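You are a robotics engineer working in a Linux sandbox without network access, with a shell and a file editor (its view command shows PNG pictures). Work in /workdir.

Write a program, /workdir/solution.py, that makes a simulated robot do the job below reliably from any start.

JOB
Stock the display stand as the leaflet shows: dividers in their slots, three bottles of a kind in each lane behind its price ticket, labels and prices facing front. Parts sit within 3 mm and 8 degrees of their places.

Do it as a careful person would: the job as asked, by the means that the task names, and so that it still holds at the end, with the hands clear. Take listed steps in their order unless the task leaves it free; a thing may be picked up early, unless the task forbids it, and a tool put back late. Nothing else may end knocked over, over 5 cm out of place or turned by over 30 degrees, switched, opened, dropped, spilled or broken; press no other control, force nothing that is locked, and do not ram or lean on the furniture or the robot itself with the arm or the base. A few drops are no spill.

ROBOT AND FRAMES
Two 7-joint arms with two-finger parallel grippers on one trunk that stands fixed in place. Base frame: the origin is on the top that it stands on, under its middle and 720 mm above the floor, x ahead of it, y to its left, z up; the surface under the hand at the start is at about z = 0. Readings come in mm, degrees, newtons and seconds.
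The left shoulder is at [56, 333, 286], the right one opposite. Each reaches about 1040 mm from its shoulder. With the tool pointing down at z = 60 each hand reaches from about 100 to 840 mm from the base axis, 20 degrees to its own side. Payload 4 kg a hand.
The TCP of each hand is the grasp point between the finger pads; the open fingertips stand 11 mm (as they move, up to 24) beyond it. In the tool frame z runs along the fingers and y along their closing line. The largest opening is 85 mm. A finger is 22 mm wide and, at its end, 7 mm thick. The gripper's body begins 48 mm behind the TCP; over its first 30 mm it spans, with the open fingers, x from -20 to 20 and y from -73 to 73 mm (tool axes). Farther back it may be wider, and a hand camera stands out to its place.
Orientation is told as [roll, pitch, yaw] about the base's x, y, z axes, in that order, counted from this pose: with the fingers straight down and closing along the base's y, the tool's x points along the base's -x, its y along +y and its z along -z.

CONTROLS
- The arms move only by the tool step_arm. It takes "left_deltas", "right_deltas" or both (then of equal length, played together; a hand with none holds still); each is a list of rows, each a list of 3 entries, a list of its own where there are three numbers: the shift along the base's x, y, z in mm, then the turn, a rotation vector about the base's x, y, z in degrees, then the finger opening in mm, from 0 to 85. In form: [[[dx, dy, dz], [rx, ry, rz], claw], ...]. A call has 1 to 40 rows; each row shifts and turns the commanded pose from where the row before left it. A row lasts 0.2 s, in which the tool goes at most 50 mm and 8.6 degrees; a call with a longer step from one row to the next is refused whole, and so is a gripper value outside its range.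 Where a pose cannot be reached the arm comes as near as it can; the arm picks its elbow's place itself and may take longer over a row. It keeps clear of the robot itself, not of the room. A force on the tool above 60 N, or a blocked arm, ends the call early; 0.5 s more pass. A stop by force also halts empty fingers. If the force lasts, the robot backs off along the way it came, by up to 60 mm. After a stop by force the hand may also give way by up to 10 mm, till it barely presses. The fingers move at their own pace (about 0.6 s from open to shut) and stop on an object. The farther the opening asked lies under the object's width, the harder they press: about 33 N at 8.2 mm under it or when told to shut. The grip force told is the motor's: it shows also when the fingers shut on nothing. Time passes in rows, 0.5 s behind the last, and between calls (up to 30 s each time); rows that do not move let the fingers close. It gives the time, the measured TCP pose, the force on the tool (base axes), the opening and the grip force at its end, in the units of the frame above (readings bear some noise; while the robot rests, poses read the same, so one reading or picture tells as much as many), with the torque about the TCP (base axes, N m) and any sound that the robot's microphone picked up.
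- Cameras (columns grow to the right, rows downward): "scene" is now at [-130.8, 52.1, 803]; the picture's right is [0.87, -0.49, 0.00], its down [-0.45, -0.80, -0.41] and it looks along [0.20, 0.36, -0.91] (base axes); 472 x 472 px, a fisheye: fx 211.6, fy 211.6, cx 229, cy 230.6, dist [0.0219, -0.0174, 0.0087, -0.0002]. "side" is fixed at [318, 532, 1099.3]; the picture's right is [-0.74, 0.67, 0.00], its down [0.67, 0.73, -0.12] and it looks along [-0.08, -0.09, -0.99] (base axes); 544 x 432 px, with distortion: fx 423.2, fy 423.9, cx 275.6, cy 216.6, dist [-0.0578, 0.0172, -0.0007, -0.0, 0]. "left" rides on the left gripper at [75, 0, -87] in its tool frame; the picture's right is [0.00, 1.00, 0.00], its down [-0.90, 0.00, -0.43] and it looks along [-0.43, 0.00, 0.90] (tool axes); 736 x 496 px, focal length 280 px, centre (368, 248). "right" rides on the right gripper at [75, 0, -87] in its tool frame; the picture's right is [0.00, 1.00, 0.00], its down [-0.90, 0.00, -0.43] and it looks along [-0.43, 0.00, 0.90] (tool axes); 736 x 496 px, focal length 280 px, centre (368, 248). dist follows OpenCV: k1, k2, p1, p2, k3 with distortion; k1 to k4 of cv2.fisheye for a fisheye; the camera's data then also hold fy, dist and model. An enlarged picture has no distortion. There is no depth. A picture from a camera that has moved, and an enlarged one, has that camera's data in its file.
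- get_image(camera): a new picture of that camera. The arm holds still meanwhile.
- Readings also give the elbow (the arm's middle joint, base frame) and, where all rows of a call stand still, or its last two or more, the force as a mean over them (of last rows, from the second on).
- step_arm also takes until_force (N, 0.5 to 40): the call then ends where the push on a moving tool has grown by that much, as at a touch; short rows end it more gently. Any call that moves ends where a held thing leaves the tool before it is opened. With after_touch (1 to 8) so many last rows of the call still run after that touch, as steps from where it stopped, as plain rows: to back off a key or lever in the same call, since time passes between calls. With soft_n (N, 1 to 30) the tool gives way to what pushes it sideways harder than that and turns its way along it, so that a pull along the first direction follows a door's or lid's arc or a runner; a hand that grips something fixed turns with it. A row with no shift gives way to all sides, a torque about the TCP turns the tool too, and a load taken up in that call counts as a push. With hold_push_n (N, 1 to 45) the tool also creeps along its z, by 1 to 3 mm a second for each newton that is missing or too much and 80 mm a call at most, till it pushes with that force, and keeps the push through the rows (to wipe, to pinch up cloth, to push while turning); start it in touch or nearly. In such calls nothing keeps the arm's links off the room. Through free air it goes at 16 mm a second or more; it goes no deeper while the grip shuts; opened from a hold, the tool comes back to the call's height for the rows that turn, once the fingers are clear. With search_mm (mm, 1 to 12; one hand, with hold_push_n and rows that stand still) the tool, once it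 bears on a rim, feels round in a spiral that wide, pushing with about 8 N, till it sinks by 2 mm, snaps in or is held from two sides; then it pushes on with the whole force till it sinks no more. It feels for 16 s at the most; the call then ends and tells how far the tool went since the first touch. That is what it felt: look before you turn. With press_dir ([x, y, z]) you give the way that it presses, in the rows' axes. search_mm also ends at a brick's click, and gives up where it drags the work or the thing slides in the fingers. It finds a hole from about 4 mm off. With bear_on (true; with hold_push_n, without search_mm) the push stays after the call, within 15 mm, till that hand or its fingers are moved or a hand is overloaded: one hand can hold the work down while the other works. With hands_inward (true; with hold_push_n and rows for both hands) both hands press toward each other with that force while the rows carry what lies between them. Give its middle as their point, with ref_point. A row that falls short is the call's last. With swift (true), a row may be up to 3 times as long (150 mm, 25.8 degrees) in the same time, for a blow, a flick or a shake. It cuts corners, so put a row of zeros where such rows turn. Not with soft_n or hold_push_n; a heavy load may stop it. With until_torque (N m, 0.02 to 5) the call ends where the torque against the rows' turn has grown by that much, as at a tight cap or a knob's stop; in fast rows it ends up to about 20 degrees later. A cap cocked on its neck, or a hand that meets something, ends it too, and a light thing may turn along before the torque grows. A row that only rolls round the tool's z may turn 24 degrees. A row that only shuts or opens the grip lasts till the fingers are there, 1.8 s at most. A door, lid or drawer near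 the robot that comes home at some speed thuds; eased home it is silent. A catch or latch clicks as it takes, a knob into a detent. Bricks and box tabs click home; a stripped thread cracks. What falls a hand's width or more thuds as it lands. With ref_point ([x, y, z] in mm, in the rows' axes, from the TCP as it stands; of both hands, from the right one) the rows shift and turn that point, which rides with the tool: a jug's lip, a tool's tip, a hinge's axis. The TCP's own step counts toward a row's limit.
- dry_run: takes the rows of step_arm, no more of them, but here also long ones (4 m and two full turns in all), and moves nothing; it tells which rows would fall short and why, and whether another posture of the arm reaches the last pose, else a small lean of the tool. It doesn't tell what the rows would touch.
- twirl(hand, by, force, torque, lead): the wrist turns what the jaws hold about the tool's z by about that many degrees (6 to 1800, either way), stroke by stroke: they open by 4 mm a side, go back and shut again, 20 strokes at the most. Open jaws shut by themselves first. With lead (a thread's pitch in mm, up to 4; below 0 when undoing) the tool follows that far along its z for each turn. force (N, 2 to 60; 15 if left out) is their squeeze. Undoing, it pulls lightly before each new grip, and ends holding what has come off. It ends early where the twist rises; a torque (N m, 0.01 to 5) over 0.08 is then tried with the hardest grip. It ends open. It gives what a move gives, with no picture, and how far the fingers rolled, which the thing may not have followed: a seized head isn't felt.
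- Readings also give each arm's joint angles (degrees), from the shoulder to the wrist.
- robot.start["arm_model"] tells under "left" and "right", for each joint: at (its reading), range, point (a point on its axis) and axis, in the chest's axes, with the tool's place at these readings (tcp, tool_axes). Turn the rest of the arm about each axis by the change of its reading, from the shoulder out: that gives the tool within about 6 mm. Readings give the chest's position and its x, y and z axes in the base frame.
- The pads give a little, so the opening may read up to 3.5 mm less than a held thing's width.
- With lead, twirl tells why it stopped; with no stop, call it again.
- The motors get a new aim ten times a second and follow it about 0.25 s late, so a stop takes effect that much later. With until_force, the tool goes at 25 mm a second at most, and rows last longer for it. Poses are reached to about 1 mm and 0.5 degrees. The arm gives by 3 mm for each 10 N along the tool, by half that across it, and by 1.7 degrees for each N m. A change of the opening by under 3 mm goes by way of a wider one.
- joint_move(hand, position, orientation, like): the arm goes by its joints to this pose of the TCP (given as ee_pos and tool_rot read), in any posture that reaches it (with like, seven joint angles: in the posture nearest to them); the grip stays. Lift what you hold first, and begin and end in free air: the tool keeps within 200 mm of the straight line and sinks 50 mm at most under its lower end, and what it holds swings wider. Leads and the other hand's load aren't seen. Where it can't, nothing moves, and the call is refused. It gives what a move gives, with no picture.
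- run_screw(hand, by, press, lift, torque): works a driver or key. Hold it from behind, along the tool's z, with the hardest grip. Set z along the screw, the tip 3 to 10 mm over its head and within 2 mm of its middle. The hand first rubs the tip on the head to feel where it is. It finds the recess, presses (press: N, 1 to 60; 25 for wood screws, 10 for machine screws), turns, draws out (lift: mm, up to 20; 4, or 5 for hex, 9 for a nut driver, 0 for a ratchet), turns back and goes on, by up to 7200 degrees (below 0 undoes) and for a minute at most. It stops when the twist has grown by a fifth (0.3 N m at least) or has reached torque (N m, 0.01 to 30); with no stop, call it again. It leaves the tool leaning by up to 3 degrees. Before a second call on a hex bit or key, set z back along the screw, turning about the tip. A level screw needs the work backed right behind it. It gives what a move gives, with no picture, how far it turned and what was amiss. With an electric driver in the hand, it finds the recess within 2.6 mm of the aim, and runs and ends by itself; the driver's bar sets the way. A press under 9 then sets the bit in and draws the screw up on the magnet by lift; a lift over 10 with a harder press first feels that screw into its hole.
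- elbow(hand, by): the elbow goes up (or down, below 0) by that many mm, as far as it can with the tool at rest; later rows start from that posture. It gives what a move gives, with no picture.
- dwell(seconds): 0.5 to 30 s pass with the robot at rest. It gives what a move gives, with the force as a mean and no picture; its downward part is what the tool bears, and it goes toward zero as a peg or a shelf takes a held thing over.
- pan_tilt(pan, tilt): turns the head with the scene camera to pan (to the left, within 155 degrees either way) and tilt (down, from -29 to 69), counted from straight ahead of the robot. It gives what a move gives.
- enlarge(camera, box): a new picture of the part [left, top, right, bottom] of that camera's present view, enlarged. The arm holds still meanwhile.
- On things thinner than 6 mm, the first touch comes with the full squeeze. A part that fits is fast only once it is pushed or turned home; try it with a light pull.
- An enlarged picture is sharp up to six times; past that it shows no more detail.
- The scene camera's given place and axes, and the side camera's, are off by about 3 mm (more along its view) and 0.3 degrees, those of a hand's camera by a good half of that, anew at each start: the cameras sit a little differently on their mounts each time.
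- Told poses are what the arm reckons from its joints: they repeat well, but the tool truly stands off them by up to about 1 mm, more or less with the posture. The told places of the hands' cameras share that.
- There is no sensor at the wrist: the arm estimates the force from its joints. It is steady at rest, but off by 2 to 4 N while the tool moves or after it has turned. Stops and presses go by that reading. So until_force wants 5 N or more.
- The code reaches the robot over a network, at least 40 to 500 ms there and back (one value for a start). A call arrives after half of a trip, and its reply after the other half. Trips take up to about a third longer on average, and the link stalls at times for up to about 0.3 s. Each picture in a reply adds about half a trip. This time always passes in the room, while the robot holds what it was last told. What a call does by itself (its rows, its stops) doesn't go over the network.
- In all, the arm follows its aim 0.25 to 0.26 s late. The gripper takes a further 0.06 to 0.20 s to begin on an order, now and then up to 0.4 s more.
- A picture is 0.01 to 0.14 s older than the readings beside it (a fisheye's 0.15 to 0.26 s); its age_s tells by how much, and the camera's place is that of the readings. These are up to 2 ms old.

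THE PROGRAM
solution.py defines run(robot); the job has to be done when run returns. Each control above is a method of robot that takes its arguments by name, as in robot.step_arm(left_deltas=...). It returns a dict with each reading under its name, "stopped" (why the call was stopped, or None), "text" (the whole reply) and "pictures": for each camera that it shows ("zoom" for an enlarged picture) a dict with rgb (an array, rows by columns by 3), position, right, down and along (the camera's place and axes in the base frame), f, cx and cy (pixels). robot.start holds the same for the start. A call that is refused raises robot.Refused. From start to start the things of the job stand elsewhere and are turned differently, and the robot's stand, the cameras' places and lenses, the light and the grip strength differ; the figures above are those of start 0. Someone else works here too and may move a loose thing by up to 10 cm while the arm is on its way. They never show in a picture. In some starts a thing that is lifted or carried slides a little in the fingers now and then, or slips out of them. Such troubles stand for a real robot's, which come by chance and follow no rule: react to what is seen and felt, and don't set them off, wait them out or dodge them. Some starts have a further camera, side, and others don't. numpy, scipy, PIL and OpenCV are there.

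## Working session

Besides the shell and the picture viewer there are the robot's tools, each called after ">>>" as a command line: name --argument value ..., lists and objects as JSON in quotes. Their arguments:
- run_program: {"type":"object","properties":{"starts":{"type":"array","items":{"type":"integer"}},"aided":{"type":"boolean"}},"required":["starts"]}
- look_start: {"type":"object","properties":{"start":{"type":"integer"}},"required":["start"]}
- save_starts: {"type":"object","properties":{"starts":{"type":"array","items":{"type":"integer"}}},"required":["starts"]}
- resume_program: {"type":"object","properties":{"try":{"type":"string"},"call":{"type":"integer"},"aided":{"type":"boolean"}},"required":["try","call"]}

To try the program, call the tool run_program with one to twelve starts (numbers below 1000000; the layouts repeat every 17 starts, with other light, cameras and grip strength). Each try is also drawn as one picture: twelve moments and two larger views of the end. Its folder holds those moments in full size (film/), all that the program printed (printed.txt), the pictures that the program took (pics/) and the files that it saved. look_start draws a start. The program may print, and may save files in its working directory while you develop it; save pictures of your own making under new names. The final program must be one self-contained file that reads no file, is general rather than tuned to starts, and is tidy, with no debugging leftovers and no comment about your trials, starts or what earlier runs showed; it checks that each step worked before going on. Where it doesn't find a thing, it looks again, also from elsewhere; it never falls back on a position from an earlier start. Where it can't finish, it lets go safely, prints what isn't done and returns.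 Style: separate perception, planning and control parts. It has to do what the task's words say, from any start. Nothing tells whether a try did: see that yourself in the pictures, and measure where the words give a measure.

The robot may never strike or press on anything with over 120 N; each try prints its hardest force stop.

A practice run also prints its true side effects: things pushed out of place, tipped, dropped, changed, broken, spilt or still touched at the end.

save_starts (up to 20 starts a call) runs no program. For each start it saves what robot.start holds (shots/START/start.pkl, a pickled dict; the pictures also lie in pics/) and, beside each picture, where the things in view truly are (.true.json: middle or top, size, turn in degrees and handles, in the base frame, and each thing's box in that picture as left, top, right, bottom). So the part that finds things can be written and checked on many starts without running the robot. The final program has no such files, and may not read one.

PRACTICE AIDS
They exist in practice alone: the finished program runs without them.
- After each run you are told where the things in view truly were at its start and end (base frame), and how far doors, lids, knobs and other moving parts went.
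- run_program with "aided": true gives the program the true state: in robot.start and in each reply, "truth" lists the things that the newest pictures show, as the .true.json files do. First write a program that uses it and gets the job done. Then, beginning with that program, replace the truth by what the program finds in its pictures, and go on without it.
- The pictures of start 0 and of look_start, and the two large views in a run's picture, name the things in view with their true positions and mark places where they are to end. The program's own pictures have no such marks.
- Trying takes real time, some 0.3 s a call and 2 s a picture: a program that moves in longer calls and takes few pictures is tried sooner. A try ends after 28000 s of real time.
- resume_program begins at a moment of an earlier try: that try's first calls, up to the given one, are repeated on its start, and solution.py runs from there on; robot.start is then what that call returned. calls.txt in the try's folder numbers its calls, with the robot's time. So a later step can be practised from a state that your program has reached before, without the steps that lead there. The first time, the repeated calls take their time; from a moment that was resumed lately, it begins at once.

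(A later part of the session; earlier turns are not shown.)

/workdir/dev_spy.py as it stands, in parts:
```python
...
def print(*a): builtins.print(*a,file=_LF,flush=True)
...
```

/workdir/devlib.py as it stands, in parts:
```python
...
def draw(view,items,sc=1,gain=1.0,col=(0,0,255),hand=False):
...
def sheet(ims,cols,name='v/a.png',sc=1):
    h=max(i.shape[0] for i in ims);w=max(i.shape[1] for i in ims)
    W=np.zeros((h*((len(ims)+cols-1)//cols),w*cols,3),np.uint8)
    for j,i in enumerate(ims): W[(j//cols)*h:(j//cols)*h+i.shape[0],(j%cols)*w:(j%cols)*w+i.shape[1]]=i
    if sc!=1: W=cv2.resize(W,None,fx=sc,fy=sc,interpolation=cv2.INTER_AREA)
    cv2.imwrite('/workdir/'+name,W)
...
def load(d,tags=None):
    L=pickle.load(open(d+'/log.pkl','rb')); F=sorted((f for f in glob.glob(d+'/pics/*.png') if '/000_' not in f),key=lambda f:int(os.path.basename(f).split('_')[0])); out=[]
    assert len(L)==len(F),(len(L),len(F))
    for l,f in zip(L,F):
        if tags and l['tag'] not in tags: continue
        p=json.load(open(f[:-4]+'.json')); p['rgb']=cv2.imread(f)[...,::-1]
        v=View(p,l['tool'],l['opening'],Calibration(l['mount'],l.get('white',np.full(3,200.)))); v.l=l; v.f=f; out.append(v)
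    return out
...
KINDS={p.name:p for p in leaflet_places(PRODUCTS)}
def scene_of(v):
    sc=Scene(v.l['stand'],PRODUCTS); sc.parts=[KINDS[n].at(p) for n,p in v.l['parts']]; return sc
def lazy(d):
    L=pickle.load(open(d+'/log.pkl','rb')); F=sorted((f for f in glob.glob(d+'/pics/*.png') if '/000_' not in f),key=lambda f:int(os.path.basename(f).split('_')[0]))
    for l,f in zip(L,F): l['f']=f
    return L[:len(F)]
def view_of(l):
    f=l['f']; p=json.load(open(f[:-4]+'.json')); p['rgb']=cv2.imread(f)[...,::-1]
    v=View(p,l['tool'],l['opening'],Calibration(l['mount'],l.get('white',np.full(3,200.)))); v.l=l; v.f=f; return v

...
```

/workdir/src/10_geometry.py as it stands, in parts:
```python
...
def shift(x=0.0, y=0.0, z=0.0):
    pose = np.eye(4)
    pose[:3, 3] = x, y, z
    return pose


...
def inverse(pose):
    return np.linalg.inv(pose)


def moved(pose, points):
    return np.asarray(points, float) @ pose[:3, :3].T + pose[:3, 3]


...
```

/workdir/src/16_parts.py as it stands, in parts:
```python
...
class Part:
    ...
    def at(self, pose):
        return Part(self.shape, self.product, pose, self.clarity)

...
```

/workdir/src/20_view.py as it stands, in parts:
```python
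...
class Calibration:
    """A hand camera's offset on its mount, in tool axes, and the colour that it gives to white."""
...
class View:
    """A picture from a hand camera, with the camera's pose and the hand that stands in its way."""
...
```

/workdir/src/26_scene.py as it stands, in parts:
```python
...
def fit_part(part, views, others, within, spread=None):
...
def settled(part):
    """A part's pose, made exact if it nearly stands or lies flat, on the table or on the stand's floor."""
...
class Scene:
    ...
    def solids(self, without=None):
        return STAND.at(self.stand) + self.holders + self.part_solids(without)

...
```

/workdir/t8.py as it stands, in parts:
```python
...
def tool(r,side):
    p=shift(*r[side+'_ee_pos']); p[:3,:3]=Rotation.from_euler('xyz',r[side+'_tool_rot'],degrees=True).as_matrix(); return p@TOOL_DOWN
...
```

```bash
cd /workdir && cat src/40_control.py src/42_hands.py
```

```text
# ======================================================================================
# Control: moving the arms, and the steps of handling a part
# ======================================================================================

class Setback(Exception):
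    """A step did not work out; the job looks again and plans anew."""


class Arm:
    """One arm with its gripper and camera. All moves start from the measured pose."""

    def __init__(self, robot, side):
        self.robot, self.side = robot, side
        model = robot.start["arm_model"][side]
        self.reach = Reach(np.add(robot.start["chest position"], [*model["point"][0][:2], model["point"][1][2]]))
        self.outward = np.sign(self.reach.shoulder[1])
        self._bearing_sign = np.sign(model["axis"][0][2])
        self._spin_sign = np.sign(np.dot(model["axis"][6], model["tool_axes"][2]))
        self._read(robot.start)
        self.claw, self.load = WIDE_OPEN, None
        self.calibration = Calibration(np.eye(4), np.full(3, 200.0))
        self.lens = Lens(self.look())

    def _read(self, reply):
        self.pose = shift(*reply[f"{self.side}_ee_pos"])
        self.pose[:3, :3] = Rotation.from_euler("xyz", reply[f"{self.side}_tool_rot"], degrees=True).as_matrix()
        self.pose = self.pose @ TOOL_DOWN
        joints = reply[f"{self.side}_joint angles"]
        self.twist, self.last_joint = abs(joints[2]), self._spin_sign * joints[6]
        self.opening = float(np.clip(reply[f"{self.side}_width"], 0, WIDE_OPEN))
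        return reply

    def look(self, points=None):
        """A new picture, enlarged on some points if they are given."""
        if points is None:
            picture = self.robot.get_image(camera=self.side)["pictures"][self.side]
        else:
            box = self.lens.box(moved(inverse(self.pose), points))
            picture = self.robot.enlarge(camera=self.side, box=box)["pictures"]["zoom"]
        return View(picture, self.pose, self.opening, self.calibration)

    def _rows(self, legs, stride, twist=8.0):
        """Rows along legs, each a list of poses, with even steps inside each leg."""
        rows, here = [], self.pose
        for leg in legs:
            poses = [here, *leg]
            efforts = [max(gap(a, b) / stride, np.linalg.norm(turn_between(a, b)) / twist, 1e-6)
                       for a, b in zip(poses, poses[1:])]
            progress = np.r_[0, np.cumsum(efforts)]
            for mark in np.linspace(0, progress[-1], int(np.ceil(progress[-1])) + 1)[1:]:
                i = min(np.searchsorted(progress, mark), len(efforts)) - 1
                share, (a, b) = (mark - progress[i]) / efforts[i], poses[i:i + 2]
                there = turn(share * turn_between(a, b)) @ a
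                there[:3, 3] = a[:3, 3] + share * (b - a)[:3, 3]
                rows.append([(there - here)[:3, 3].round(3).tolist(), turn_between(here, there).round(3).tolist(), self.claw])
                here = there
        return rows

    def _step(self, rows, **limits):
        reply = self._read(self.robot.step_arm(**{f"{self.side}_deltas": rows}, **limits))
        if self.load and ("left the tool" in (reply["stopped"] or "") or not self.holds(self.load.grasp.width)):
            name, self.load = self.load.part.name, None
            raise Setback(f"the {name} slipped out of the {self.side} hand")
        return reply

    def holds(self, width):
        return max(width - 5, width / 2) < self.opening < width + 3

    def follow(self, *legs, stride=40.0, **limits):
        """Moves along the legs; returns why it ended early, or None."""
        rows = self._rows(legs, stride)
        for first in range(0, len(rows), 40):
            reply = self._step(rows[first:first + 40], **limits)
            if reply["stopped"]:
                return reply["stopped"]
        goal = legs[-1][-1]
        return "out of reach" if gap(self.pose, goal) > 6 or np.linalg.norm(turn_between(self.pose, goal)) > 4 else None

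    def move(self, *legs, **settings):
        trouble = self.follow(*legs, **settings)
        if trouble:
            raise Setback(f"the {self.side} arm stopped: {trouble}")

    def creep(self, goal, stride=5.0):
        """Goes slowly toward a goal till it is there or touches something; returns the mm that are left."""
        for _ in range(6):
            before = self.pose
            if not self.follow([goal], stride=stride, until_force=7) or min(gap(self.pose, before), gap(self.pose, goal)) < 1.5:
                break
        return gap(self.pose, goal)

    def can_follow(self, *legs):
        """Asks the robot, without moving, whether it could go along the legs."""
        rows = next(rows for rows in (self._rows(legs, 40.0 * k, 10.0 * k) for k in itertools.count(1)) if len(rows) <= 40)
        try:
            return "every row is in reach" in self.robot.dry_run(**{f"{self.side}_deltas": rows})["text"]
        except self.robot.Refused:
            return False

    def grip(self, claw):
        self.claw = float(claw)
        self.follow([self.pose])

    def reposture(self, station):
        """Goes by its joints to a station, with the elbow straight above the arm."""
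        like = [self._bearing_sign * self.reach.bearing(station), 15, 0, 80, 0, 85, self._spin_sign * self.reach.spin(station)]
        orientation = Rotation.from_matrix((station @ TOOL_DOWN)[:3, :3]).as_euler("xyz", degrees=True)
        try:
            self._read(self.robot.joint_move(hand=self.side, position=station[:3, 3].tolist(),
                                             orientation=orientation.tolist(), like=[float(angle) for angle in like]))
        except self.robot.Refused:
            self.move(self.reach.swing(self.pose, station, self.last_joint))
        if gap(self.pose, station) > 10:
            raise Setback(f"the {self.side} arm did not get to its station")


class Hands:
    """The steps that the two arms can take. One arm works while the other waits at its side."""

    RING_RADIUS, RING_HEIGHT = 420.0, 380.0
    # The height at which a part enters its place, and for each try: how far to the right and to the
    # back it is aimed, and how far above the floor it may stop and still be let go.
    INSERTIONS = {DIVIDER: (22, [(0, 0.8, 2.5), (0, 1.8, 2.5), (1.2, 1.5, 6), (-1.2, 1.5, 6), (0, 2.8, 6.5), (0, 0, 11)]),
                  TICKET: (13, [(0, 0, 3.5), (0, 0, 6.5), (1.5, 0.8, 6.5), (-1.5, -0.8, 6.5), (1.5, -0.8, 6.5), (-1.5, 0.8, 6.5)]),
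                  BottleShape: (22, [(0, 0, 4), (0, 0, 4), (0, 1.5, 6), (0, -1.5, 8)])}

    def __init__(self, planner):
        self.planner, self.active = planner, None

    @property
    def scene(self):
        return self.planner.scene

    def travel(self, arm, goal, down=True):
        """Goes to a goal or to a pose straight above it; it feels its way wherever it sinks among things."""
        up, across, _ = self.planner.route(arm, goal, arm.load)
        trouble = arm.follow(up, across)
        if not trouble and down and gap(across[-1], goal) > 1 and arm.creep(goal) > 4:
            trouble = "something is in the way"
        if trouble:
            self.planner.shun(arm, goal)
            raise Setback(f"the {arm.side} arm stopped: {trouble}")

    def rise(self, arm):
        """Brings an empty hand up from among the things; where the robot's body is in its way, it goes forward first."""
        for detour in ((0, 0, 0), (50, 0, 15), (0, 0, 80), (80, 0, 0)):
            if arm.pose[2, 3] > self.RING_HEIGHT - 70:
                break
            start = shift(*detour) @ arm.pose
            above = arm.reach.station(arm.reach.bearing(start), self.RING_RADIUS, self.RING_HEIGHT, np.clip(arm.last_joint, -150, 150))
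            arm.follow([start], *self.planner.route(arm, above, None, start)[:2])
        if arm.pose[2, 3] < 250:
            raise Setback(f"the {arm.side} arm cannot rise")

    def _swing_round(self, arm, bearing, spin):
        self.rise(arm)
        arm.reposture(arm.reach.station(bearing, self.RING_RADIUS, self.RING_HEIGHT, spin))

    def park(self, arm):
        if abs(arm.reach.bearing(arm.pose) - 90 * arm.outward) > 5 or arm.pose[2, 3] < self.RING_HEIGHT - 10:
            self._swing_round(arm, 90 * arm.outward, np.clip(arm.last_joint, -90, 90))

    def face(self, arm, tool):
        """Brings an arm into a fresh posture near a pose, if it is far from it or has wound itself up."""
        bearing = arm.outward * np.clip(arm.outward * arm.reach.bearing(tool), -50, 90)
        if abs(bearing - arm.reach.bearing(arm.pose)) > 80 or arm.twist > 55:
            self._swing_round(arm, bearing, np.clip(arm.reach.spin(tool), -150, 150))

    def call(self, arm, tool):
        """Makes an arm the working one, about to go to a pose."""
        self.park(self.planner.other(arm))
        self.face(arm, tool)
        self.active = arm

    def look_from(self, arm, station):
        self.call(arm, station)
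        arm.claw = WIDE_OPEN
        self.travel(arm, station)
        return arm.look()

    def look_at(self, arm, shape, pose, lines, distance, near):
        """An enlarged view of a thing from one of some directions."""
        arm.claw = WIDE_OPEN
        for _ in range(8):
            for tool in self.planner.viewpoints(arm, moved(pose, shape.extent), lines, distance, near)[:1]:
                if arm.can_follow(*self.planner.route(arm, tool, None)):
                    self.travel(arm, tool)
                    return arm.look(moved(pose, shape.corners))
                self.planner.shun(arm, tool)
        raise Setback(f"the {arm.side} arm finds no place to look from")

    def look_at_stand(self, arm, directions):
        """Views of the stand from (azimuth, tilt) directions, where azimuth 0 is its front."""
        stand = self.scene.stand
        over = arm.reach.station(heading(stand[:3, 3] - arm.reach.shoulder), self.RING_RADIUS, self.RING_HEIGHT, 0)
        self.call(arm, over)
        return [self.look_at(arm, STAND, stand, [towards(heading(-stand[:3, 1]) + azimuth, tilt)], 310,
                             over @ turn(Z * arm.last_joint)) for azimuth, tilt in directions]

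    def examine(self, arm, part, near):
        """Measures a part and reads its label, from as many sides as that takes; returns the views."""
        views, lines, others = [], self.planner.sight_lines(arm, part), self.planner.things(arm, part)
        placed = part.clarity > CLEAR and part not in self.scene.loose()
        while len(lines) and len(views) < 3:
            views.append(self.look_at(arm, part.shape, part.pose, lines, 270, near))
            if not measure(part, views, others, 10):
                self.scene.refuted.append(part.at(part.pose))
                raise Setback(f"the {part.name} is not where it was")
            labelled = part.is_bottle and part.tilt < 20
            if labelled and not placed:
                find_front(part, views, others)
            if (part.clarity > CLEAR or not labelled) and (part.stands or len(views) > 1):
                break
            lines = lines[angle_between(lines, views[-1].eye - part.middle) > 35]
        return views

    def can_take(self, arm, part, grasp, goal):
        """Whether the robot confirms the way to a grasp and, if a goal is given, on to there."""
        tool = part.pose @ grasp.pose
        legs = [*self.planner.route(arm, tool @ shift(z=-HOVER), None), [tool]]
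        arm.claw = grasp.opening + 6.0
        possible = arm.can_follow(*legs)
        if possible and goal is not None:
            start, tool = tool, goal @ grasp.pose
            possible = arm.can_follow(*legs, *self.planner.route(arm, tool, Load(part, grasp, inverse(grasp.pose)), start))
        if not possible:
            self.planner.shun(arm, tool)
        return possible

    def take(self, arm, part, grasp, views):
        """Measures a part once more from right above it, and grips it."""
        others = self.planner.things(arm, part)
        room = clearance([part.pose @ grasp.pose], grasp.points, others + self.planner.body + [TABLE])[0]
        arm.claw = float(min(grasp.opening + 2 * np.clip(room - 4, 0, 7), WIDE_OPEN))
        self.travel(arm, part.pose @ grasp.pose @ shift(z=-HOVER))
        if not measure(part, [arm.look()] + ([] if part.is_bottle and part.stands else views), others, 6):
            raise Setback(f"the {part.name} is not where it was")
        tool = self.scene.centred_in_lane(part.pose @ grasp.pose) if grasp.wedge else part.pose @ grasp.pose
        arm.move([tool @ shift(z=-30)])
        short = arm.creep(tool)
        if short < 3.5:
            arm.grip(0)
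        if short >= 3.5 or not arm.holds(grasp.width):
            self.planner.shun(arm, tool)
            self.let_go(arm, max(arm.opening + 6, grasp.opening))
            raise Setback(f"the {arm.side} hand did not get hold of the {part.name}")
        self.scene.parts.remove(part)
        origin = part.pose if part.stands and not self.scene.over_stand(part.middle) else None
        arm.load = Load(part, grasp, between_pads(inverse(arm.pose) @ tool) @ inverse(grasp.pose), origin)

    def lift(self, arm):
        arm.move([shift(z=25) @ arm.pose], stride=8)

    def _check_load(self, arm):
        """Brings the held part's pose in the hand up to date; returns a whole view."""
        load, view = arm.load, arm.look()
        if load.grasp.final and load.part.is_bottle:
            load.pose = inverse(arm.pose) @ see_held_bottle(load.part.at(arm.pose @ load.pose), view, self.scene.solids())
        elif load.grasp.final:
            plate, corners = load.part.at(arm.pose @ load.gripped), load.part.shape.corners
            near_end = moved(plate.pose, corners[corners[:, 0] * load.gripped[0, 0] > 0])
            load.pose = inverse(arm.pose) @ see_held_plate(plate, arm.look(near_end))
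        return view

    def let_go(self, arm, opening):
        """Opens the hand and backs off. The squeeze is eased first, so that no pad drags the part along."""
        load, arm.load = arm.load, None
        if load:
            arm.grip(min(arm.opening + 2.3, WIDE_OPEN))
        arm.grip(min(opening, WIDE_OPEN))
        arm.follow([arm.pose @ shift(z=-HOVER)], stride=12)

    def _release(self, arm, pose):
        self.scene.parts.append(arm.load.part.at(pose))
        self.let_go(arm, arm.load.grasp.opening)

    def insert(self, arm, pose):
        """Sets the held part into the stand, at a pose in the stand's frame."""
        load = arm.load
        entry, tries = self.INSERTIONS.get(load.part.shape, self.INSERTIONS[BottleShape])

        def aim(height, right=0.0, back=0.0):
            return self.scene.stand @ shift(right, back, height) @ pose @ inverse(load.pose)

        def freest(height, backs, enough):
            return backs[roomiest([aim(height, back=back) for back in backs], load.points, self.scene.solids(), enough)]

        def check():
            view = self._check_load(arm)
            if not self.scene.measure_stand(view, load.part.at(arm.pose @ load.pose).solids):
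                raise Setback("the stand is not where it was")

        self.travel(arm, aim(entry + 32), down=False)
        check()
        above = aim(entry + 12, back=freest(entry + 12, (0, -2, 2, -4, 4), 4.5))
        arm.move([raised(above, arm.pose[2, 3])])
        arm.creep(above)
        yielding = freest(8, (0, -0.5, 0.5, -1, 1), 1.2) if load.part.is_bottle else 0
        for right, back, allowance in tries:
            check()
            arm.creep(aim(entry + 3, right, back + yielding))
            arm.creep(aim(-0.7, right, back + yielding), stride=2)
            if arm.pose[2, 3] - aim(0)[2, 3] < allowance:
                return self._release(arm, self.scene.stand @ pose)
            arm.move([shift(z=12) @ arm.pose], stride=8)
        self.planner.shun(arm, aim(0))
        raise Setback(f"the {load.part.name} does not go into its place")

    def set_down(self, arm, pose=None):
        """Puts the held part down at a pose, or else on a bare spot of the table."""
        self._check_load(arm)
        for _ in range(10):
            pose = self.planner.resting_pose(arm) if pose is None else pose
            if pose is None:
                break
            tool = pose @ inverse(arm.load.pose)
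            if arm.can_follow(*self.planner.route(arm, tool, arm.load)):
                self.travel(arm, shift(z=25) @ tool)
                arm.creep(shift(z=-2) @ tool, stride=2)
                return self._release(arm, pose)
            self.planner.shun(arm, tool)
            pose = None
        raise Setback(f"there is no spot for the {arm.load.part.name}")

    def hand_over(self, giver, place):
        """Passes the held plate to the other hand, and returns that one's arm."""
        taker, part, meeting = self.planner.other(giver), giver.load.part, self.planner.handover(giver, place)
        if meeting is None:
            raise Setback(f"there is no way to pass the {part.name} on")
        grasp, pose = meeting
        self.travel(giver, pose @ inverse(giver.load.pose))
        part.pose = giver.pose @ giver.load.pose
        self.scene.parts.append(part)
        self._swing_round(taker, 20 * taker.outward, np.clip(taker.reach.spin(pose @ grasp.pose), -150, 150))
        views = self.examine(taker, part, pose @ grasp.pose)
        giver.load.gripped = giver.load.pose = inverse(giver.pose) @ part.pose
        if not self.can_take(taker, part, grasp, None):
            self.scene.parts.remove(part)
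            self.park(taker)
            return giver
        self.take(taker, part, grasp, views)
        self.let_go(giver, giver.load.grasp.opening)
        giver.follow([giver.pose @ shift(z=-HOVER)])
        self.travel(giver, giver.reach.station(20 * giver.outward, self.RING_RADIUS, self.RING_HEIGHT, np.clip(giver.last_joint, -150, 150)))
        self.park(giver)
        self.active = taker
        return taker


def between_pads(offset):
    """What is left of a part's offset from its grasp once the pads have centred it."""
    return shift(offset[0, 3], 0, offset[2, 3]) @ turn(Y * turn_between(np.eye(4), offset)[1])
```

```bash
cd /workdir && cat src/50_job.py dev_spy.py dev_drop.py sm.sh sb.sh
```

```text
# ======================================================================================
# The job
# ======================================================================================

class Job:
    """Works through the leaflet. After a setback it puts down what it holds, looks at everything again and goes on."""

    # (bearing toward the arm's own side, distance from its base, spin of the tool)
    STATIONS = ((40, 300, -120), (35, 480, 0), (40, 300, 0), (40, 300, 120),
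                (-40, 300, 120), (-40, 300, 0), (-35, 480, 0), (-40, 300, -120))
    FURTHER_STATIONS = ((-45, 520, -70), (-10, 560, -140), (0, 400, 60), (20, 560, 140), (70, 520, 70), (85, 350, -60))
    ALL_ROUND = ((-120, 16), (0, 16), (120, 16))
    SIDES_AND_FRONT = ((-115, 28), (115, 28), (0, 42))
    STAGE_ENDS = (4, 7, 10, 13, 16)
    MOST_SETBACKS = 14

    def __init__(self, robot):
        self.robot = robot
        self.arms = [Arm(robot, "left"), Arm(robot, "right")]
        self.planner = Planner(self.arms)
        self.hands = Hands(self.planner)
        self.calibrated = set()

    @property
    def scene(self):
        return self.planner.scene

    def run(self):
        for _ in range(self.MOST_SETBACKS):
            if self._try(self.free_hands, self.survey, self.stock):
                break
        self._try(self.free_hands)
        for arm in self.arms:
            self._try(functools.partial(self.hands.park, arm))
        self.report()

    def _try(self, *steps):
        try:
            for step in steps:
                step()
        except (Setback, self.robot.Refused) as trouble:
            print(f"Setback: {trouble}")
            return False
        return True

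    def free_hands(self):
        """Puts a held part back, or on the table; at worst it is lowered till it touches, and let go."""
        for arm in self.arms:
            if arm.load:
                self._try(functools.partial(self.hands.park, self.planner.other(arm)))
                self._try(functools.partial(self.hands.set_down, arm, arm.load.origin))
            if arm.load:
                arm.creep(shift(z=-arm.pose[2, 3]) @ arm.pose)
            if arm.claw == 0:
                self.hands.let_go(arm, arm.opening + 12)
            self.hands.rise(arm)

    def survey(self):
        """Finds the stand and all the parts, from further stations too if something is missing."""
        views = {arm: [] for arm in self.arms}
        for stations in (self.STATIONS, self.FURTHER_STATIONS):
            for arm in sorted(self.arms, key=lambda arm: arm is not self.hands.active):
                views[arm] += [self.hands.look_from(arm, arm.reach.station(bearing * arm.outward, radius, Hands.RING_HEIGHT, spin))
                               for bearing, radius, spin in stations]
            lacking = self._read_survey(views)
            if not lacking:
                return
        raise Setback(f"not found: {', '.join(lacking)}")

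    def _read_survey(self, views):
        """Brings the scene up to date from each arm's views; returns the names of what isn't found."""
        for arm in self.arms:
            if arm not in self.calibrated:
                arm.calibration.white = guess_white(views[arm])
            for view in views[arm]:
                view.calibrate(arm.calibration)
        every_view = sum(views.values(), [])
        stocked = [place for place in self.scene.places if self.scene.occupant(place)] if self.scene else []
        stand = find_stand(every_view, self.scene and self.scene.stand, stocked)
        if stand is None:
            return ["the stand"]
        if self.scene is None:
            products = read_lanes(every_view, stand)
            if products is None:
                return ["the lanes' headers"]
            self.planner.scene = Scene(stand, products)
        self.scene.move_stand(stand)
        for arm in sorted(set(self.arms) - self.calibrated, key=lambda arm: arm is not self.hands.active):
            self._calibrate(arm, views[arm])
        if stocked:
            self.inspect()
        self.scene.survey(every_view)
        return sorted({place.name for place in self.scene.places if self.scene.missing(place)})

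    def _calibrate(self, arm, views):
        close_views = self.hands.look_at_stand(arm, self.ALL_ROUND)
        mount, disagreement = find_mount(close_views, self.scene.stand)
        if disagreement > 2.5:
            raise Setback(f"the {arm.side} camera's views of the stand disagree")
        arm.calibration.mount, arm.calibration.white = mount, find_white(close_views, self.scene.stand)
        self.calibrated.add(arm)
        for view in views:
            view.calibrate(arm.calibration)

    def inspect(self):
        """Measures what is in the stand and reads the foremost labels; False if something isn't there."""
        arm = self.hands.active
        complete = self.scene.inspect(self.hands.look_at_stand(arm, self.SIDES_AND_FRONT))
        for bottle in self.scene.foremost_bottles():
            self.scene.inspect_label(bottle, arm.look(moved(bottle.pose, bottle.shape.core)))
        return complete

    def stock(self):
        """Takes the leaflet's steps in order; each is inspected, and put right, before the next."""
        places = self.scene.places
        for first, end in zip((0, *self.STAGE_ENDS), self.STAGE_ENDS):
            for slack in (2.0, 2.3, 2.6, 2.9):
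                begun = any(self.scene.occupant(place) for place in places[end:])
                wrong = [place for index, place in enumerate(places[:end])
                         if not self.scene.is_filled(place, slack if index >= first and not begun else 2.9)]
                if not wrong:
                    break
                for place in wrong:
                    self.fill(place)
                if not self.inspect():
                    raise Setback("the stand does not look as it should")

    def fill(self, place):
        for _ in range(8):
            if self.deliver(self.fetch(place), place):
                return
        raise Setback(f"no {place.name} could be brought to its place")

    def _choose(self, parts, place):
        """The best (arm, part, grasp) that the robot confirms to be in reach; failing that, one for a neighbour."""
        for group in [parts] + [[neighbour] for neighbour in self.scene.neighbours(parts)]:
            for _ in range(30):
                choice = self.planner.choose(group, place, self.hands.active)
                if choice is None:
                    break
                arm, part, grasp, pose = choice
                self.hands.call(arm, part.pose @ grasp.pose)
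                if self.hands.can_take(arm, part, grasp, None if pose is None else self.scene.stand @ pose):
                    return arm, part, grasp
        raise Setback(f"no {place.name} is in reach")

    def fetch(self, place):
        """Picks up a part that belongs in a place, or is in its way; returns the arm that holds it."""
        arm, part, grasp = self._choose(self.scene.candidates(place), place)
        for _ in range(4):
            examined, expected = (arm, part), part.pose
            views = self.hands.examine(arm, part, part.pose @ grasp.pose)
            if not part.stands or np.linalg.norm(turn_between(part.pose, expected)) > 12:
                arm, part, grasp = self._choose([part], place)
            if (arm, part) == examined:
                break
        self.hands.take(arm, part, grasp, views)
        self.hands.lift(arm)
        return arm

    def deliver(self, arm, place):
        """Sets the held part into its place, and tells whether it did; a bottle may have to be regrasped first."""
        for _ in range(6):
            load = arm.load
            costs, poses = self.planner.placings(arm, load.part, place)
            index = grasps_of(load.part.shape).index(load.grasp)
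            if costs[index] < np.inf:
                tool = self.scene.stand @ poses[index] @ inverse(load.pose)
                if arm.can_follow(*self.planner.route(arm, tool, load)):
                    self.hands.insert(arm, poses[index])
                    return True
                self.planner.shun(arm, tool)
            if load.part.is_bottle or not load.part.is_like(place):
                self.hands.set_down(arm)
                return False
            arm = self.hands.hand_over(arm, place)
        raise Setback(f"the {place.name} cannot be brought to its place")

    def report(self):
        if self.scene is None:
            print("Not done: the stand was not found.")
            return
        left = [place.name for place in self.scene.places if not self.scene.is_filled(place, 3.0)]
        print(f"Not done: {', '.join(left)}." if left else "The stand is stocked.")


def run(robot):
    Job(robot).run()


import pickle,builtins,time,sys,traceback
_LF=open('log.txt','w')
def print(*a): builtins.print(*a,file=_LF,flush=True)
CALLS=[]; SPY=[]; LIMIT=2300
class Spy:
    def __init__(s,robot): s.r=robot; s.start=robot.start; s.Refused=robot.Refused; s.truth=robot.start.get('truth'); s.n=0; s.t=0; SPY.append(s)
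    def __getattr__(s,k):
        def f(**kw):
            try: r=getattr(s.r,k)(**kw)
            except s.Refused as e: print('   ! refused',k,str(e)[:200]); raise
            if s.t>LIMIT: raise SystemError('too long')
            s.n+=1; s.t=r.get('time_s',s.t)
            if r.get('truth') is not None: s.truth=r['truth']
            CALLS.append((k,kw,{a:b for a,b in r.items() if a!='pictures'}))
            if k in('step_arm','joint_move'):
                ex=[l for l in r['text'].split('\n') if l.split(':')[0] not in s.start and 'allow a turn' not in l and 'mean force' not in l]
                if ex or r['stopped']: print('   !',s.n,[e[:130] for e in ex])
            if k=='joint_move': print('   jm',s.n,kw['hand'],r[kw['hand']+'_joint angles'])
            if k=='dry_run' and 'every row is in reach' not in r['text']: print('   dry',s.n,r['text'][:230].replace('\n',' '))
            return r
        return f
def true_parts(truth):
    out=[];stand=None
    for t in truth:
        pr=next((p for p in PRODUCTS if p.name in t['name']),None)
        T=upright(*t['centre'][:2],t['foot_top_z'][0],t['yaw'])
        if 'stand' in t['name']: stand=T
        elif 'divider' in t['name']: out.append(Part(DIVIDER,None,T@turn(Z*90)))
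        elif 'ticket' in t['name']: out.append(Part(TICKET,None,T))
        elif pr: out.append(Part(pr.bottle,pr,T))
    return stand,out
LOG=[]
_look=Arm.look
def look(self,points=None):
    tag='/'.join(f.name for f in traceback.extract_stack()[:-1] if f.name in('survey','_calibrate','inspect','examine','take','insert','_check_load','set_down','hand_over'))
    sc=JOB[0].scene if JOB else None
    P=lambda p:(p.name,p.pose.copy())
    v=_look(self,points); LOG.append(dict(tag=tag,n=self.robot.n,side=self.side,tool=v.tool,opening=v.opening,mount=self.calibration.mount,white=self.calibration.white,truth=self.robot.truth,
        stand=sc and sc.stand,parts=sc and [P(p) for p in sc.parts],load=self.load and (self.load.part.name,self.load.pose))); return v
Arm.look=look
JOB=[]; FITS=[]
def wrap(owner,name,before=None,after=None):
    g=globals(); f=g[name] if owner is None else getattr(owner,name)
    def w(*a,**k):
        b=before(*a,**k) if before else None
        r=f(*a,**k)
        if after: after(r,b,*a,**k)
        return r
    if owner is None: g[name]=w
    else: setattr(owner,name,w)
def terr(part):
    T=[t for t in SPY[0].truth or [] if part.name.split()[-1] in t['name']]
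    if not T: return ''
    t=min(T,key=lambda t:np.linalg.norm(t['centre']-part.middle))
    return 'terr %s yaw %.0f tilt %.0f/%.0f'%((part.middle-t['centre']).round(1),wrapped(heading(part.pose[:3,0])-t['yaw'],90 if part.shape is DIVIDER else 360),part.tilt,t['tilt'])
def stamp(): return '[%d %.0fs cpu%.0f]'%(SPY[0].n,SPY[0].t,time.process_time())
def gname(g,shape): return 'g%d w%.0f/%.0f lean%.0f'%(grasps_of(shape).index(g),g.width,g.opening,angle_between(g.pose[:3,2],-Z))
def sc_state(sc): return ' '.join('%.1f/%.0f'%sc.occupant(p).miss(sc.on_stand(p)) if sc.occupant(p) else '-' for p in sc.places)
def true_state(sc):
    if not SPY[0].truth: return ''
    S,P=true_parts(SPY[0].truth)
    if S is None: return ''
    return ' '.join('%.1f/%.0f'%m if m[0]<20 else '-' for m in (min([q.miss(p.at(S@p.pose)) for q in P if q.shape is p.shape]+[(99,0)]) for p in sc.places))
wrap(EdgeFit,'refine',None,lambda r,b,*a,**k:FITS.append((r.support,r.count,r.numbers)))
wrap(Job,'run',lambda s:JOB.append(s))
wrap(Job,'fill',lambda s,p:print('==',stamp(),p.name,s.scene.places.index(p)))
wrap(Job,'_read_survey',lambda *a:print('survey',stamp()),lambda r,b,s,v:print('surveyed',stamp(),r,*([] if not s.scene else ['\n      %s %s %s'%(p.name,p.middle.round(),terr(p)) for p in s.scene.parts if p.tilt>3]),*['\n      TRUE %s %s tilt %s'%(t['name'],t['centre'],t['tilt']) for t in SPY[0].truth or [] if t['tilt']>4]))
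wrap(None,'find_mount',None,lambda r,b,*a:print('mount',moved(r[0],CAMERA)-CAMERA,turn_between(np.eye(4),r[0]),round(r[1],2)))
wrap(Hands,'can_take',None,lambda r,b,s,arm,part,g,goal:print('   can_take',r,arm.side,part.name,part.middle.round(),gname(g,part.shape),'direct' if goal is not None else 'regrasp','twist',arm.twist))
wrap(None,'find_slide',None,lambda r,b,p,v:print('   slide',r[::2],FITS[-1][2][1::2].round(1),'sup %.2f'%FITS[-1][0],terr(p.at(p.pose@shift(*r)))))
wrap(None,'measure',lambda p,*a:p.middle,lambda r,b,p,v,*a:any(f.name in('examine','take') or f.name=='inspect' and not r for f in traceback.extract_stack()) and print('   measure',r>0,p.name,len(v),(p.middle-b).round(1),'sup %.2f'%FITS[-1][0],terr(p)))
wrap(None,'read_label',None,lambda r,b,*a:any(f.name in('examine','insert','inspect_label') for f in traceback.extract_stack()) and print('   label %.1f %.0f'%r))
wrap(None,'see_held_bottle',None,lambda r,b,p,v,o:print('   in hand',FITS[-1][2][:3].round(1),'sup %.2f'%FITS[-1][0],'w',v.opening,terr(p.at(r))))
wrap(Scene,'measure_stand',None,lambda r,b,*a:print('   stand',FITS[-1][2].round(1),'sup %.2f n%.0f'%FITS[-1][:2]))
wrap(Scene,'inspect',None,lambda r,b,s,v:print('INSPECT',stamp(),r,sc_state(s),'\n   true',true_state(s)))
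wrap(Hands,'_release',lambda s,arm,pose:print('   release',stamp(),moved(inverse(pose),(arm.pose@arm.load.pose)[:3,3]),CALLS[-1][2].get(arm.side+'_contact_force')))
wrap(Planner,'handover',None,lambda r,b,s,g,p:print('   handover',stamp(),g.side,r and (gname(r[0],g.load.part.shape),r[1][:3,3].round())))
wrap(Planner,'resting_pose',None,lambda r,b,s,a:print('   rest',stamp(),r is not None and (r[:3,3].round(),r[:3,2])))
Job.MOST_SETBACKS=5
def run(robot):
    np.set_printoptions(suppress=True,precision=2,linewidth=200)
    try: Job(Spy(robot)).run(); print('END',stamp())
    except Exception: print(traceback.format_exc()); raise
    finally: pickle.dump(LOG,open('log.pkl','wb')); pickle.dump(CALLS,open('calls.pkl','wb'))


LIMIT=3000; Job.MOST_SETBACKS=8
DROP=dict(armed=None,n=0,rng=None,last=False)
P_BOTTLE,P_PLATE,MOST_DROPS=0.5,0.0,4
def _arm_drop(s,arm,pose):
    if DROP['rng'] is None: DROP['rng']=np.random.default_rng(int(SPY[0].start['pictures']['left']['rgb'].sum()))
    g=DROP['rng']
    if DROP['n']<MOST_DROPS and g.random()<(P_BOTTLE if arm.load.part.is_bottle else P_PLATE): DROP['armed']=g.uniform(0.15,1.05)
wrap(Hands,'insert',_arm_drop)
_step0=Arm._step
def _step(self,rows,**limits):
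    f,DROP['armed']=DROP['armed'],None
    if f is None or not self.load: return _step0(self,rows,**limits)
    DROP['n']+=1; k=int(f*len(rows)); w=self.opening+12
    rows=(rows+[[[0,0,0],[0,0,0],0]]*3)[:k+2]; rows=rows[:k]+[[r[0],r[1],w] for r in rows[k:]]
    self._read(self.robot.step_arm(**{self.side+'_deltas':rows})); name,self.load=self.load.part.name,None
    raise Setback('FORCED drop of %s %.2f at %s stand %s'%(name,f,self.pose[:3,3].round(),moved(inverse(JOB[0].scene.stand),self.pose[:3,3])[:2].round()))
Arm._step=_step
_try0=Job._try; SAME=[]
def _try(self,*steps):
    n=DROP['n']; filled=self.scene and sum(bool(self.scene.occupant(p)) for p in self.scene.places)
    r=_try0(self,*steps)
    if len(steps)==3:
        SAME.append(n==DROP['n'] and filled==(self.scene and sum(bool(self.scene.occupant(p)) for p in self.scene.places)))
        if SAME[-2:]==[True,True]: raise SystemError('no progress')
    return r
Job._try=_try
#!/bin/bash
for r in "$@"; do echo "## $r"; grep -E "^(Setback|surveyed|      |Not done|The stand|END|Trace|   rest|   can_take.*regrasp)" $r/log.txt | sed 's/ cpu[0-9]*//; s/sealed //; s/array//g; s/  */ /g' | cut -c1-${W:-130}; done
#!/bin/bash
# sb.sh RUN PATTERN [lines before] [after]
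grep -v '   jm\|   stand' runs/${1/_/_start}/log.txt | grep -m1 -B${3:-6} -A${4:-0} "$2" | sed 's/ cpu[0-9]*//; s/0.0\/0/0/g; s/the force on the tool changed.*/touch/; s/  */ /g; s/array//g' | cut -c1-${W:-130}; echo --
```

```bash
cd /workdir && cat dev_x.py; cat devlib.py; cat t46.py; cat t44.py; cat t16.py; ls runs | tail -30; df -h . | tail -1
```

```text
def run(robot):
    import pickle
    arm=Arm(robot,'left'); arm.claw=0.0; home=arm.pose.copy(); R=[]; rng=np.random.default_rng(1)
    def where():
        r=arm._read(robot.step_arm(left_deltas=[[[0,0,0],[0,0,0],arm.claw]]))
        t=min((t for t in r['truth'] if 'bottle' in t['name']),key=lambda t:np.linalg.norm(t['centre'][:2]-home[:2,3]))
        return np.r_[moved(inverse(arm.pose),t['centre'])[:2],t['tilt'],arm.opening].round(1).tolist()
    arm.look()
    V={'A':(2.3,),'B':(1.1,),'C':(-1.5,1.7),'D':(2.3,5.4),'E':(),'F':(-0.3,3)}
    for i in range(108):
        k='ABCDEF'[i%6]; arm.claw=0.0
        arm.follow([arm.pose]); arm.follow([shift(z=4)@home],[shift(z=rng.uniform(-0.5,0.5))@home],stride=4)
        w=arm.opening; rec=[]
        for d in V[k]+(8.5,): arm.claw=w+d; rec.append(where())
        R.append((k,w,rec)); print(k,w,rec)
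        if abs(rec[-1][1])>2.2 and i<40: arm.look()
    pickle.dump(R,open('x.pkl','wb'))
import glob,pickle,json,sys,os,time
for _f in sorted(glob.glob('/workdir/src/*.py')): exec(compile(open(_f).read(),_f,'exec'))
def draw(view,items,sc=1,gain=1.0,col=(0,0,255),hand=False):
    im=np.clip(view.rgb[...,::-1]*gain,0,255).astype(np.uint8)
    im=cv2.resize(im,None,fx=sc,fy=sc,interpolation=cv2.INTER_CUBIC)
    pts=[]
    for shape,pose in items:
        e=shape.edges(moved(inverse(pose),view.eye)); p=moved(pose,e[:,:3]); pts.append(p[view.shows(p)])
    if hand: pts+=[s.edge_points(1)[0] for s in view.hand]
    for p in pts:
        for u in (view.project(p)+.5)*sc-.5:
            if abs(u).max()<5000: cv2.circle(im,tuple(np.round(u*16).astype(int).tolist()),10,col,-1,cv2.LINE_AA,4)
    return im
def sheet(ims,cols,name='v/a.png',sc=1):
    h=max(i.shape[0] for i in ims);w=max(i.shape[1] for i in ims)
    W=np.zeros((h*((len(ims)+cols-1)//cols),w*cols,3),np.uint8)
    for j,i in enumerate(ims): W[(j//cols)*h:(j//cols)*h+i.shape[0],(j%cols)*w:(j%cols)*w+i.shape[1]]=i
    if sc!=1: W=cv2.resize(W,None,fx=sc,fy=sc,interpolation=cv2.INTER_AREA)
    cv2.imwrite('/workdir/'+name,W)
np.set_printoptions(suppress=True,linewidth=200,precision=2)
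exec(open('/workdir/dev_spy.py').read().split('def true_parts')[1].split('LOG=[]')[0].join(['def true_parts','']))
def load(d,tags=None):
    L=pickle.load(open(d+'/log.pkl','rb')); F=sorted((f for f in glob.glob(d+'/pics/*.png') if '/000_' not in f),key=lambda f:int(os.path.basename(f).split('_')[0])); out=[]
    assert len(L)==len(F),(len(L),len(F))
    for l,f in zip(L,F):
        if tags and l['tag'] not in tags: continue
        p=json.load(open(f[:-4]+'.json')); p['rgb']=cv2.imread(f)[...,::-1]
        v=View(p,l['tool'],l['opening'],Calibration(l['mount'],l.get('white',np.full(3,200.)))); v.l=l; v.f=f; out.append(v)
    return out
def all_truth(V):
    P=[];S=None
    for v in V:
        s,ps=true_parts(v.l['truth']); S=s if s is not None else S
        P+=[p for p in ps if not any(gap(p.pose,q.pose)<10 for q in P)]
    for p,pr in zip(sorted([p for p in P if p.shape is TICKET],key=lambda p:p.pose[1,3]),(IRON,FISH_OIL,LUTEIN)): p.product=pr
    return S,P

def survey_views(d):
    V=load(d,['survey']); L=pickle.load(open(d+'/log.pkl','rb'))
    for side in('left','right'):
        vs=[v for v in V if v.l['side']==side]; w=guess_white(vs)
        ms=[l['mount'] for l in L if l['side']==side]
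        for v in vs: v.calibrate(Calibration(ms[-1],w))
    return V
KINDS={p.name:p for p in leaflet_places(PRODUCTS)}
def scene_of(v):
    sc=Scene(v.l['stand'],PRODUCTS); sc.parts=[KINDS[n].at(p) for n,p in v.l['parts']]; return sc
def lazy(d):
    L=pickle.load(open(d+'/log.pkl','rb')); F=sorted((f for f in glob.glob(d+'/pics/*.png') if '/000_' not in f),key=lambda f:int(os.path.basename(f).split('_')[0]))
    for l,f in zip(L,F): l['f']=f
    return L[:len(F)]
def view_of(l):
    f=l['f']; p=json.load(open(f[:-4]+'.json')); p['rgb']=cv2.imread(f)[...,::-1]
    v=View(p,l['tool'],l['opening'],Calibration(l['mount'],l.get('white',np.full(3,200.)))); v.l=l; v.f=f; return v

def first_survey(d):
    """views of the first survey, uncalibrated, and a function that calibrates them"""
    L=lazy(d); V=[view_of(l) for l in L if l['tag']=='survey' and l['n']<45][:16]
    for s in('left','right'):
        vs=[v for v in V if v.l['side']==s]; w=guess_white(vs)
        for v in vs: v.calibrate(Calibration(np.eye(4),w))
    def cal(S):
        for s in('left','right'):
            vs=[v for v in V if v.l['side']==s]; C=[view_of(l) for l in L if '_calibrate' in l['tag'] and l['side']==s][:3]
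            c=Calibration([l['mount'] for l in L if l['side']==s][-1],find_white(C or vs,S))
            for v in vs: v.calibrate(c)
    return V,cal
# t46.py run:n[:x,y,z] ... pictures at/after call n with the nearest known part drawn
exec(open('devlib.py').read())
ims=[]
for a in sys.argv[1:]:
    d,n,*t=a.split(':'); L=lazy('runs/'+d.replace('_','_start')); l=next(l for l in L if l['n']>=int(n)); v=view_of(l); items=[]
    if t: sc=scene_of(v); p=min(sc.parts,key=lambda p:np.linalg.norm(p.middle-np.array(t[0].split(','),float))); items=[(p.shape,p.pose)]
    print(l['n'],l['tag'],v.white,t and p.is_bottle and v.colours(moved(p.pose,[[0,0,p.shape.height]]))/v.white)
    ims.append(draw(v,items,gain=float(os.environ.get('G',1))))
sheet(ims,int(os.environ.get('C',3)),sc=float(os.environ.get('S',0.8)))
exec(open('devlib.py').read())
import resource,faulthandler; faulthandler.enable(); faulthandler.dump_traceback_later(200,exit=True)
ref=view_of(lazy('runs/023_start15')[0]); ft=inverse(ref.told)@ref.tool
F=sorted((f for f in glob.glob('runs/023_start225/pics/*.png') if '/000_' not in f),key=lambda f:int(os.path.basename(f).split('_')[0]))
print([os.path.basename(f) for f in F])
def mk(f):
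    p=json.load(open(f[:-4]+'.json')); p['rgb']=cv2.imread(f)[...,::-1]
    T=shift(*p['position']); T[:3,:3]=np.column_stack([p['right'],p['down'],p['along']])
    return View(p,T@ft,85,Calibration(np.eye(4),np.full(3,200.)))
A=[mk(f) for f in F]; V=A[2:18]
for vs in (V[:8],V[8:]):
    w=guess_white(vs)
    for v in vs: v.calibrate(Calibration(np.eye(4),w))
st=find_stand(V); print(resource.getrusage(0).ru_maxrss/1e3)
for vs,C in ((V[:8],A[21:24]),(V[8:],A[18:21])):
    c=Calibration(find_mount(C,st)[0],find_white(C,st))
    for v in vs: v.calibrate(c)
t=time.time(); sc=Scene(st,PRODUCTS); sc.survey(V); print(time.time()-t,len(sc.parts),resource.getrusage(0).ru_maxrss/1e3)
exec(open('devlib.py').read())
_c=Scene._credibility; R={}
def c(s,p,v): R[id(p)]=r=_c(s,p,v); KEEP.append(p); return r
KEEP=[];Scene._credibility=c
_f=fit_pose; N=[]
def fit_pose(*a): r=_f(*a); N.append(r.support); return r
_fa=Scene._fallen
def fa(s,k,v): print('  fallen search',k.name); return _fa(s,k,v)
Scene._fallen=fa
for d in sys.argv[1:]:
    t0=time.time(); N.clear()
    V,cal=first_survey(d); S,P=all_truth(V) if V[0].l['truth'] else (None,[])
    st=find_stand(V)
    if st is None: print(d,'NO STAND'); continue
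    sup=[round(np.median(N[i+4:i+8]),2) for i in range(0,len(N),8)]
    pr=read_lanes(V,st); cal(st)
    sc=Scene(st,pr); sc.survey(V)
    E=sorted(round(min([p.miss(q)[0] for q in P if q.shape is p.shape],default=0),1) for p in sc.parts)
    print(d[5:].replace('start',''),*sup,pr==PRODUCTS,sorted({p.name for p in sc.places if sc.missing(p)}),'%.0fs'%(time.time()-t0),'worst',*E[-3:],'cred',*['%.2f %s'%x for x in sorted((R[id(p)],p.name) for p in sc.parts)[:2]],[p.name for p in sc.parts if p.tilt>1],'wall %.0f'%sc.clutter.wall.corners[:,0].min(),'spots',len(sc.clutter.bare_spots(50)),flush=True)
013_start6
013_start8
013_start9
014_start10
014_start11
014_start12
014_start14
015_start14
016_start14
017_start14
018_start14
019_start102
019_start106
019_start109
019_start113
019_start115
019_start116
019_start15
019_start16
023_start115
023_start15
023_start208
023_start213
023_start220
023_start222
023_start225
023_start227
023_start245
023_start258
024_start102
/dev/vda        252G  6.6G   75G   9% /
```

```bash
cd /workdir && ls runs/024_start102 runs/024_start102/pics | head -40; grep -n "" runs/024_start102/printed.txt | awk 'NR<=48' | cut -c1-170
```

```text
runs/024_start102:
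calls.txt
film
film.png
pics
printed.txt
solution.py
x.pkl

runs/024_start102/pics:
408_left.json
408_left.png
409_left.json
409_left.png
414_left.json
414_left.png
496_left.json
496_left.png
1:A 40.0 [[0.7, -1.9, 1.0, 42.8], [0.6, -3.0, 0.0, 48.8]]
2:B 40.0 [[0.6, 0.9, 0.0, 41.6], [0.6, 1.3, 0.0, 48.8]]
3:C 40.0 [[1.1, -0.3, 0.0, 40.0], [1.1, -0.3, 0.0, 41.6], [1.1, -0.3, 0.0, 48.4]]
4:D 40.0 [[1.1, -1.4, 0.0, 42.8], [1.1, -1.4, 0.0, 45.6], [1.1, -1.4, 0.0, 48.8]]
5:E 40.0 [[1.3, 1.3, 0.0, 48.4]]
6:F 40.0 [[1.7, -0.5, 0.0, 40.0], [1.6, 1.5, 0.0, 42.8], [1.7, 0.6, 0.0, 48.8]]
7:A 40.0 [[1.7, 1.1, 0.0, 42.4], [1.7, 1.1, 0.0, 48.4]]
8:B 40.0 [[1.3, -1.7, 0.0, 41.6], [1.3, -1.7, 0.0, 48.8]]
9:C 40.0 [[1.5, -0.5, 0.0, 40.0], [1.5, -0.3, 0.0, 41.6], [1.5, -0.4, 0.0, 48.4]]
10:D 39.6 [[2.1, 0.6, 0.0, 41.6], [2.1, 0.7, 0.0, 44.4], [2.1, 0.6, 0.0, 48.4]]
11:E 39.6 [[2.3, -0.1, 0.0, 48.4]]
12:F 39.6 [[2.8, -0.6, 0.0, 39.6], [2.8, -0.5, 0.0, 42.4], [2.8, -0.5, 0.0, 48.4]]
13:A 39.6 [[2.3, -0.6, 0.0, 41.6], [2.3, -0.6, 0.0, 48.8]]
14:B 39.6 [[3.1, 0.4, 0.0, 40.8], [3.1, 0.4, 0.0, 48.0]]
15:C 39.6 [[2.5, 0.6, 0.0, 39.6], [2.5, 0.6, 0.0, 42.0], [2.5, 0.6, 0.0, 48.0]]
16:D 39.6 [[2.5, 0.7, 0.0, 41.6], [2.5, 0.7, 0.0, 44.4], [2.5, 0.7, 0.0, 48.4]]
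17:E 39.6 [[2.7, 1.9, 0.0, 48.4]]
18:F 39.6 [[3.1, 0.1, 0.0, 39.6], [3.1, 0.1, 0.0, 42.4], [2.7, -0.0, 0.0, 48.4]]
19:A 39.6 [[2.2, -1.6, 0.0, 42.4], [2.1, -4.6, 1.0, 48.4]]
20:B 39.2 [[2.0, 0.8, 0.0, 40.4], [2.0, 0.8, 0.0, 47.6]]
21:C 39.2 [[2.0, -0.1, 0.0, 39.6], [1.9, 0.8, 0.0, 40.8], [1.9, 0.8, 0.0, 47.6]]
22:D 39.2 [[1.8, 1.3, 0.0, 41.6], [1.8, 1.3, 0.0, 44.4], [1.8, 1.3, 0.0, 47.6]]
23:E 39.2 [[1.6, -1.5, 0.0, 47.6]]
24:F 39.6 [[1.7, -0.2, 0.0, 39.6], [1.7, 0.1, 0.0, 42.4], [1.7, 0.1, 0.0, 48.4]]
25:A 39.2 [[1.5, -0.9, 0.0, 41.6], [1.4, -0.9, 0.0, 47.6]]
26:B 39.6 [[1.8, -0.2, 0.0, 40.8], [1.8, -0.2, 0.0, 48.0]]
27:C 39.6 [[1.6, -0.0, 0.0, 39.6], [1.6, -1.2, 0.0, 41.6], [1.6, -1.2, 0.0, 48.4]]
28:D 39.2 [[1.7, -0.7, 0.0, 41.2], [1.6, -0.7, 0.0, 44.4], [1.6, -0.7, 0.0, 47.2]]
29:E 39.2 [[1.4, -2.1, 0.0, 47.6]]
30:F 39.2 [[1.2, 0.2, 0.0, 39.6], [1.5, 0.2, 0.0, 42.4], [1.5, 0.2, 0.0, 47.2]]
31:A 39.6 [[1.1, 0.7, 0.0, 41.6], [1.1, 0.7, 0.0, 48.8]]
32:B 39.6 [[1.2, -0.2, 0.0, 40.8], [1.2, -0.2, 0.0, 48.8]]
33:C 39.6 [[0.7, -0.2, 0.0, 39.6], [0.6, 1.1, 0.0, 41.2], [0.6, 1.1, 0.0, 48.4]]
34:D 39.6 [[0.7, -0.1, 0.0, 41.6], [0.7, -0.2, 0.0, 44.8], [0.7, -0.1, 0.0, 48.8]]
35:E 39.6 [[0.7, 2.1, 0.0, 48.4]]
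36:F 39.6 [[1.1, -0.2, 0.0, 39.6], [1.1, -0.1, 0.0, 42.8], [1.1, -0.1, 0.0, 47.6]]
37:A 39.2 [[1.0, -1.5, 0.0, 41.6], [1.0, -1.5, 0.0, 47.6]]
38:B 39.6 [[1.3, 0.1, 0.0, 40.4], [1.3, 0.1, 0.0, 48.4]]
39:C 39.6 [[0.4, 0.4, 0.0, 39.6], [0.4, 0.7, 0.0, 41.6], [0.4, 0.7, 0.0, 48.4]]
40:D 39.6 [[0.4, 0.0, 0.0, 41.6], [0.4, -0.0, 0.0, 44.8], [0.4, 0.0, 0.0, 48.8]]
41:E 39.6 [[1.0, 1.1, 0.0, 48.4]]
42:F 39.2 [[0.6, -0.0, 0.0, 39.6], [0.6, -0.0, 0.0, 42.4], [0.6, -0.0, 0.0, 47.6]]
43:A 39.2 [[1.0, -0.6, 0.0, 41.2], [1.0, -0.6, 0.0, 47.2]]
44:B 39.2 [[1.2, -0.4, 0.0, 40.8], [1.2, -0.4, 0.0, 47.6]]
45:C 39.2 [[1.4, 0.2, 0.0, 39.2], [1.4, 0.1, 0.0, 41.2], [1.4, 0.1, 0.0, 48.4]]
46:D 39.6 [[0.3, -1.3, 0.0, 42.4], [0.3, -1.2, 0.0, 45.6], [0.3, -1.2, 0.0, 48.4]]
47:E 39.2 [[0.1, 1.4, 0.0, 47.6]]
48:F 39.6 [[0.1, -0.5, 0.0, 40.0], [0.0, -0.5, 0.0, 42.8], [0.0, -0.5, 0.0, 48.0]]
```

```bash
cd /workdir && cat > t47.py <<'E'
exec(open('devlib.py').read())
L=lazy('runs/019_start102'); l=[l for l in L if l['n']<=364][-1]; ref=view_of(l); print(l['n'],l['tag'],l['load'][0],l['side'])
ft=inverse(ref.told)@ref.tool; sc=scene_of(ref)
ims=[]
for n,op in ((409,40),(414,48.8),(496,48.4)):
    f='runs/024_start102/pics/%d_left.png'%n
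    p=json.load(open(f[:-4]+'.json')); p['rgb']=cv2.imread(f)[...,::-1]
    T=shift(*p['position']); T[:3,:3]=np.column_stack([p['right'],p['down'],p['along']])
    v=View(p,T@ft,op,Calibration(l['mount'],l['white']))
    b=KINDS[l['load'][0]].at(v.tool@l['load'][1]); b.pose=settled(b)
    t=time.time(); fit=fit_part(b,[v],sc.solids(),8)
    print(n,moved(inverse(v.tool),b.middle),moved(inverse(v.tool),b.at(fit.pose).middle),fit.support,fit.count,time.time()-t)
    ims.append(draw(v,[(b.shape,fit.pose)]))
sheet(ims,3,sc=0.8)
E
python3 t47.py
```

```text
362 insert/_check_load fish oil bottle left
409 [ 0.61 -0.05 49.58] [ 1.27  0.04 49.62] 0.7398329172617875 143.9630222044304 0.031260013580322266
414 [ 0.61 -0.05 49.51] [ 1.32 -2.77 49.47] 0.6505306411006612 172.22283100056737 0.03229236602783203
496 [ 0.61 -0.05 49.23] [ 2.21 -4.41 49.14] 0.6377075542394891 155.54134039383277 0.03139495849609375
```

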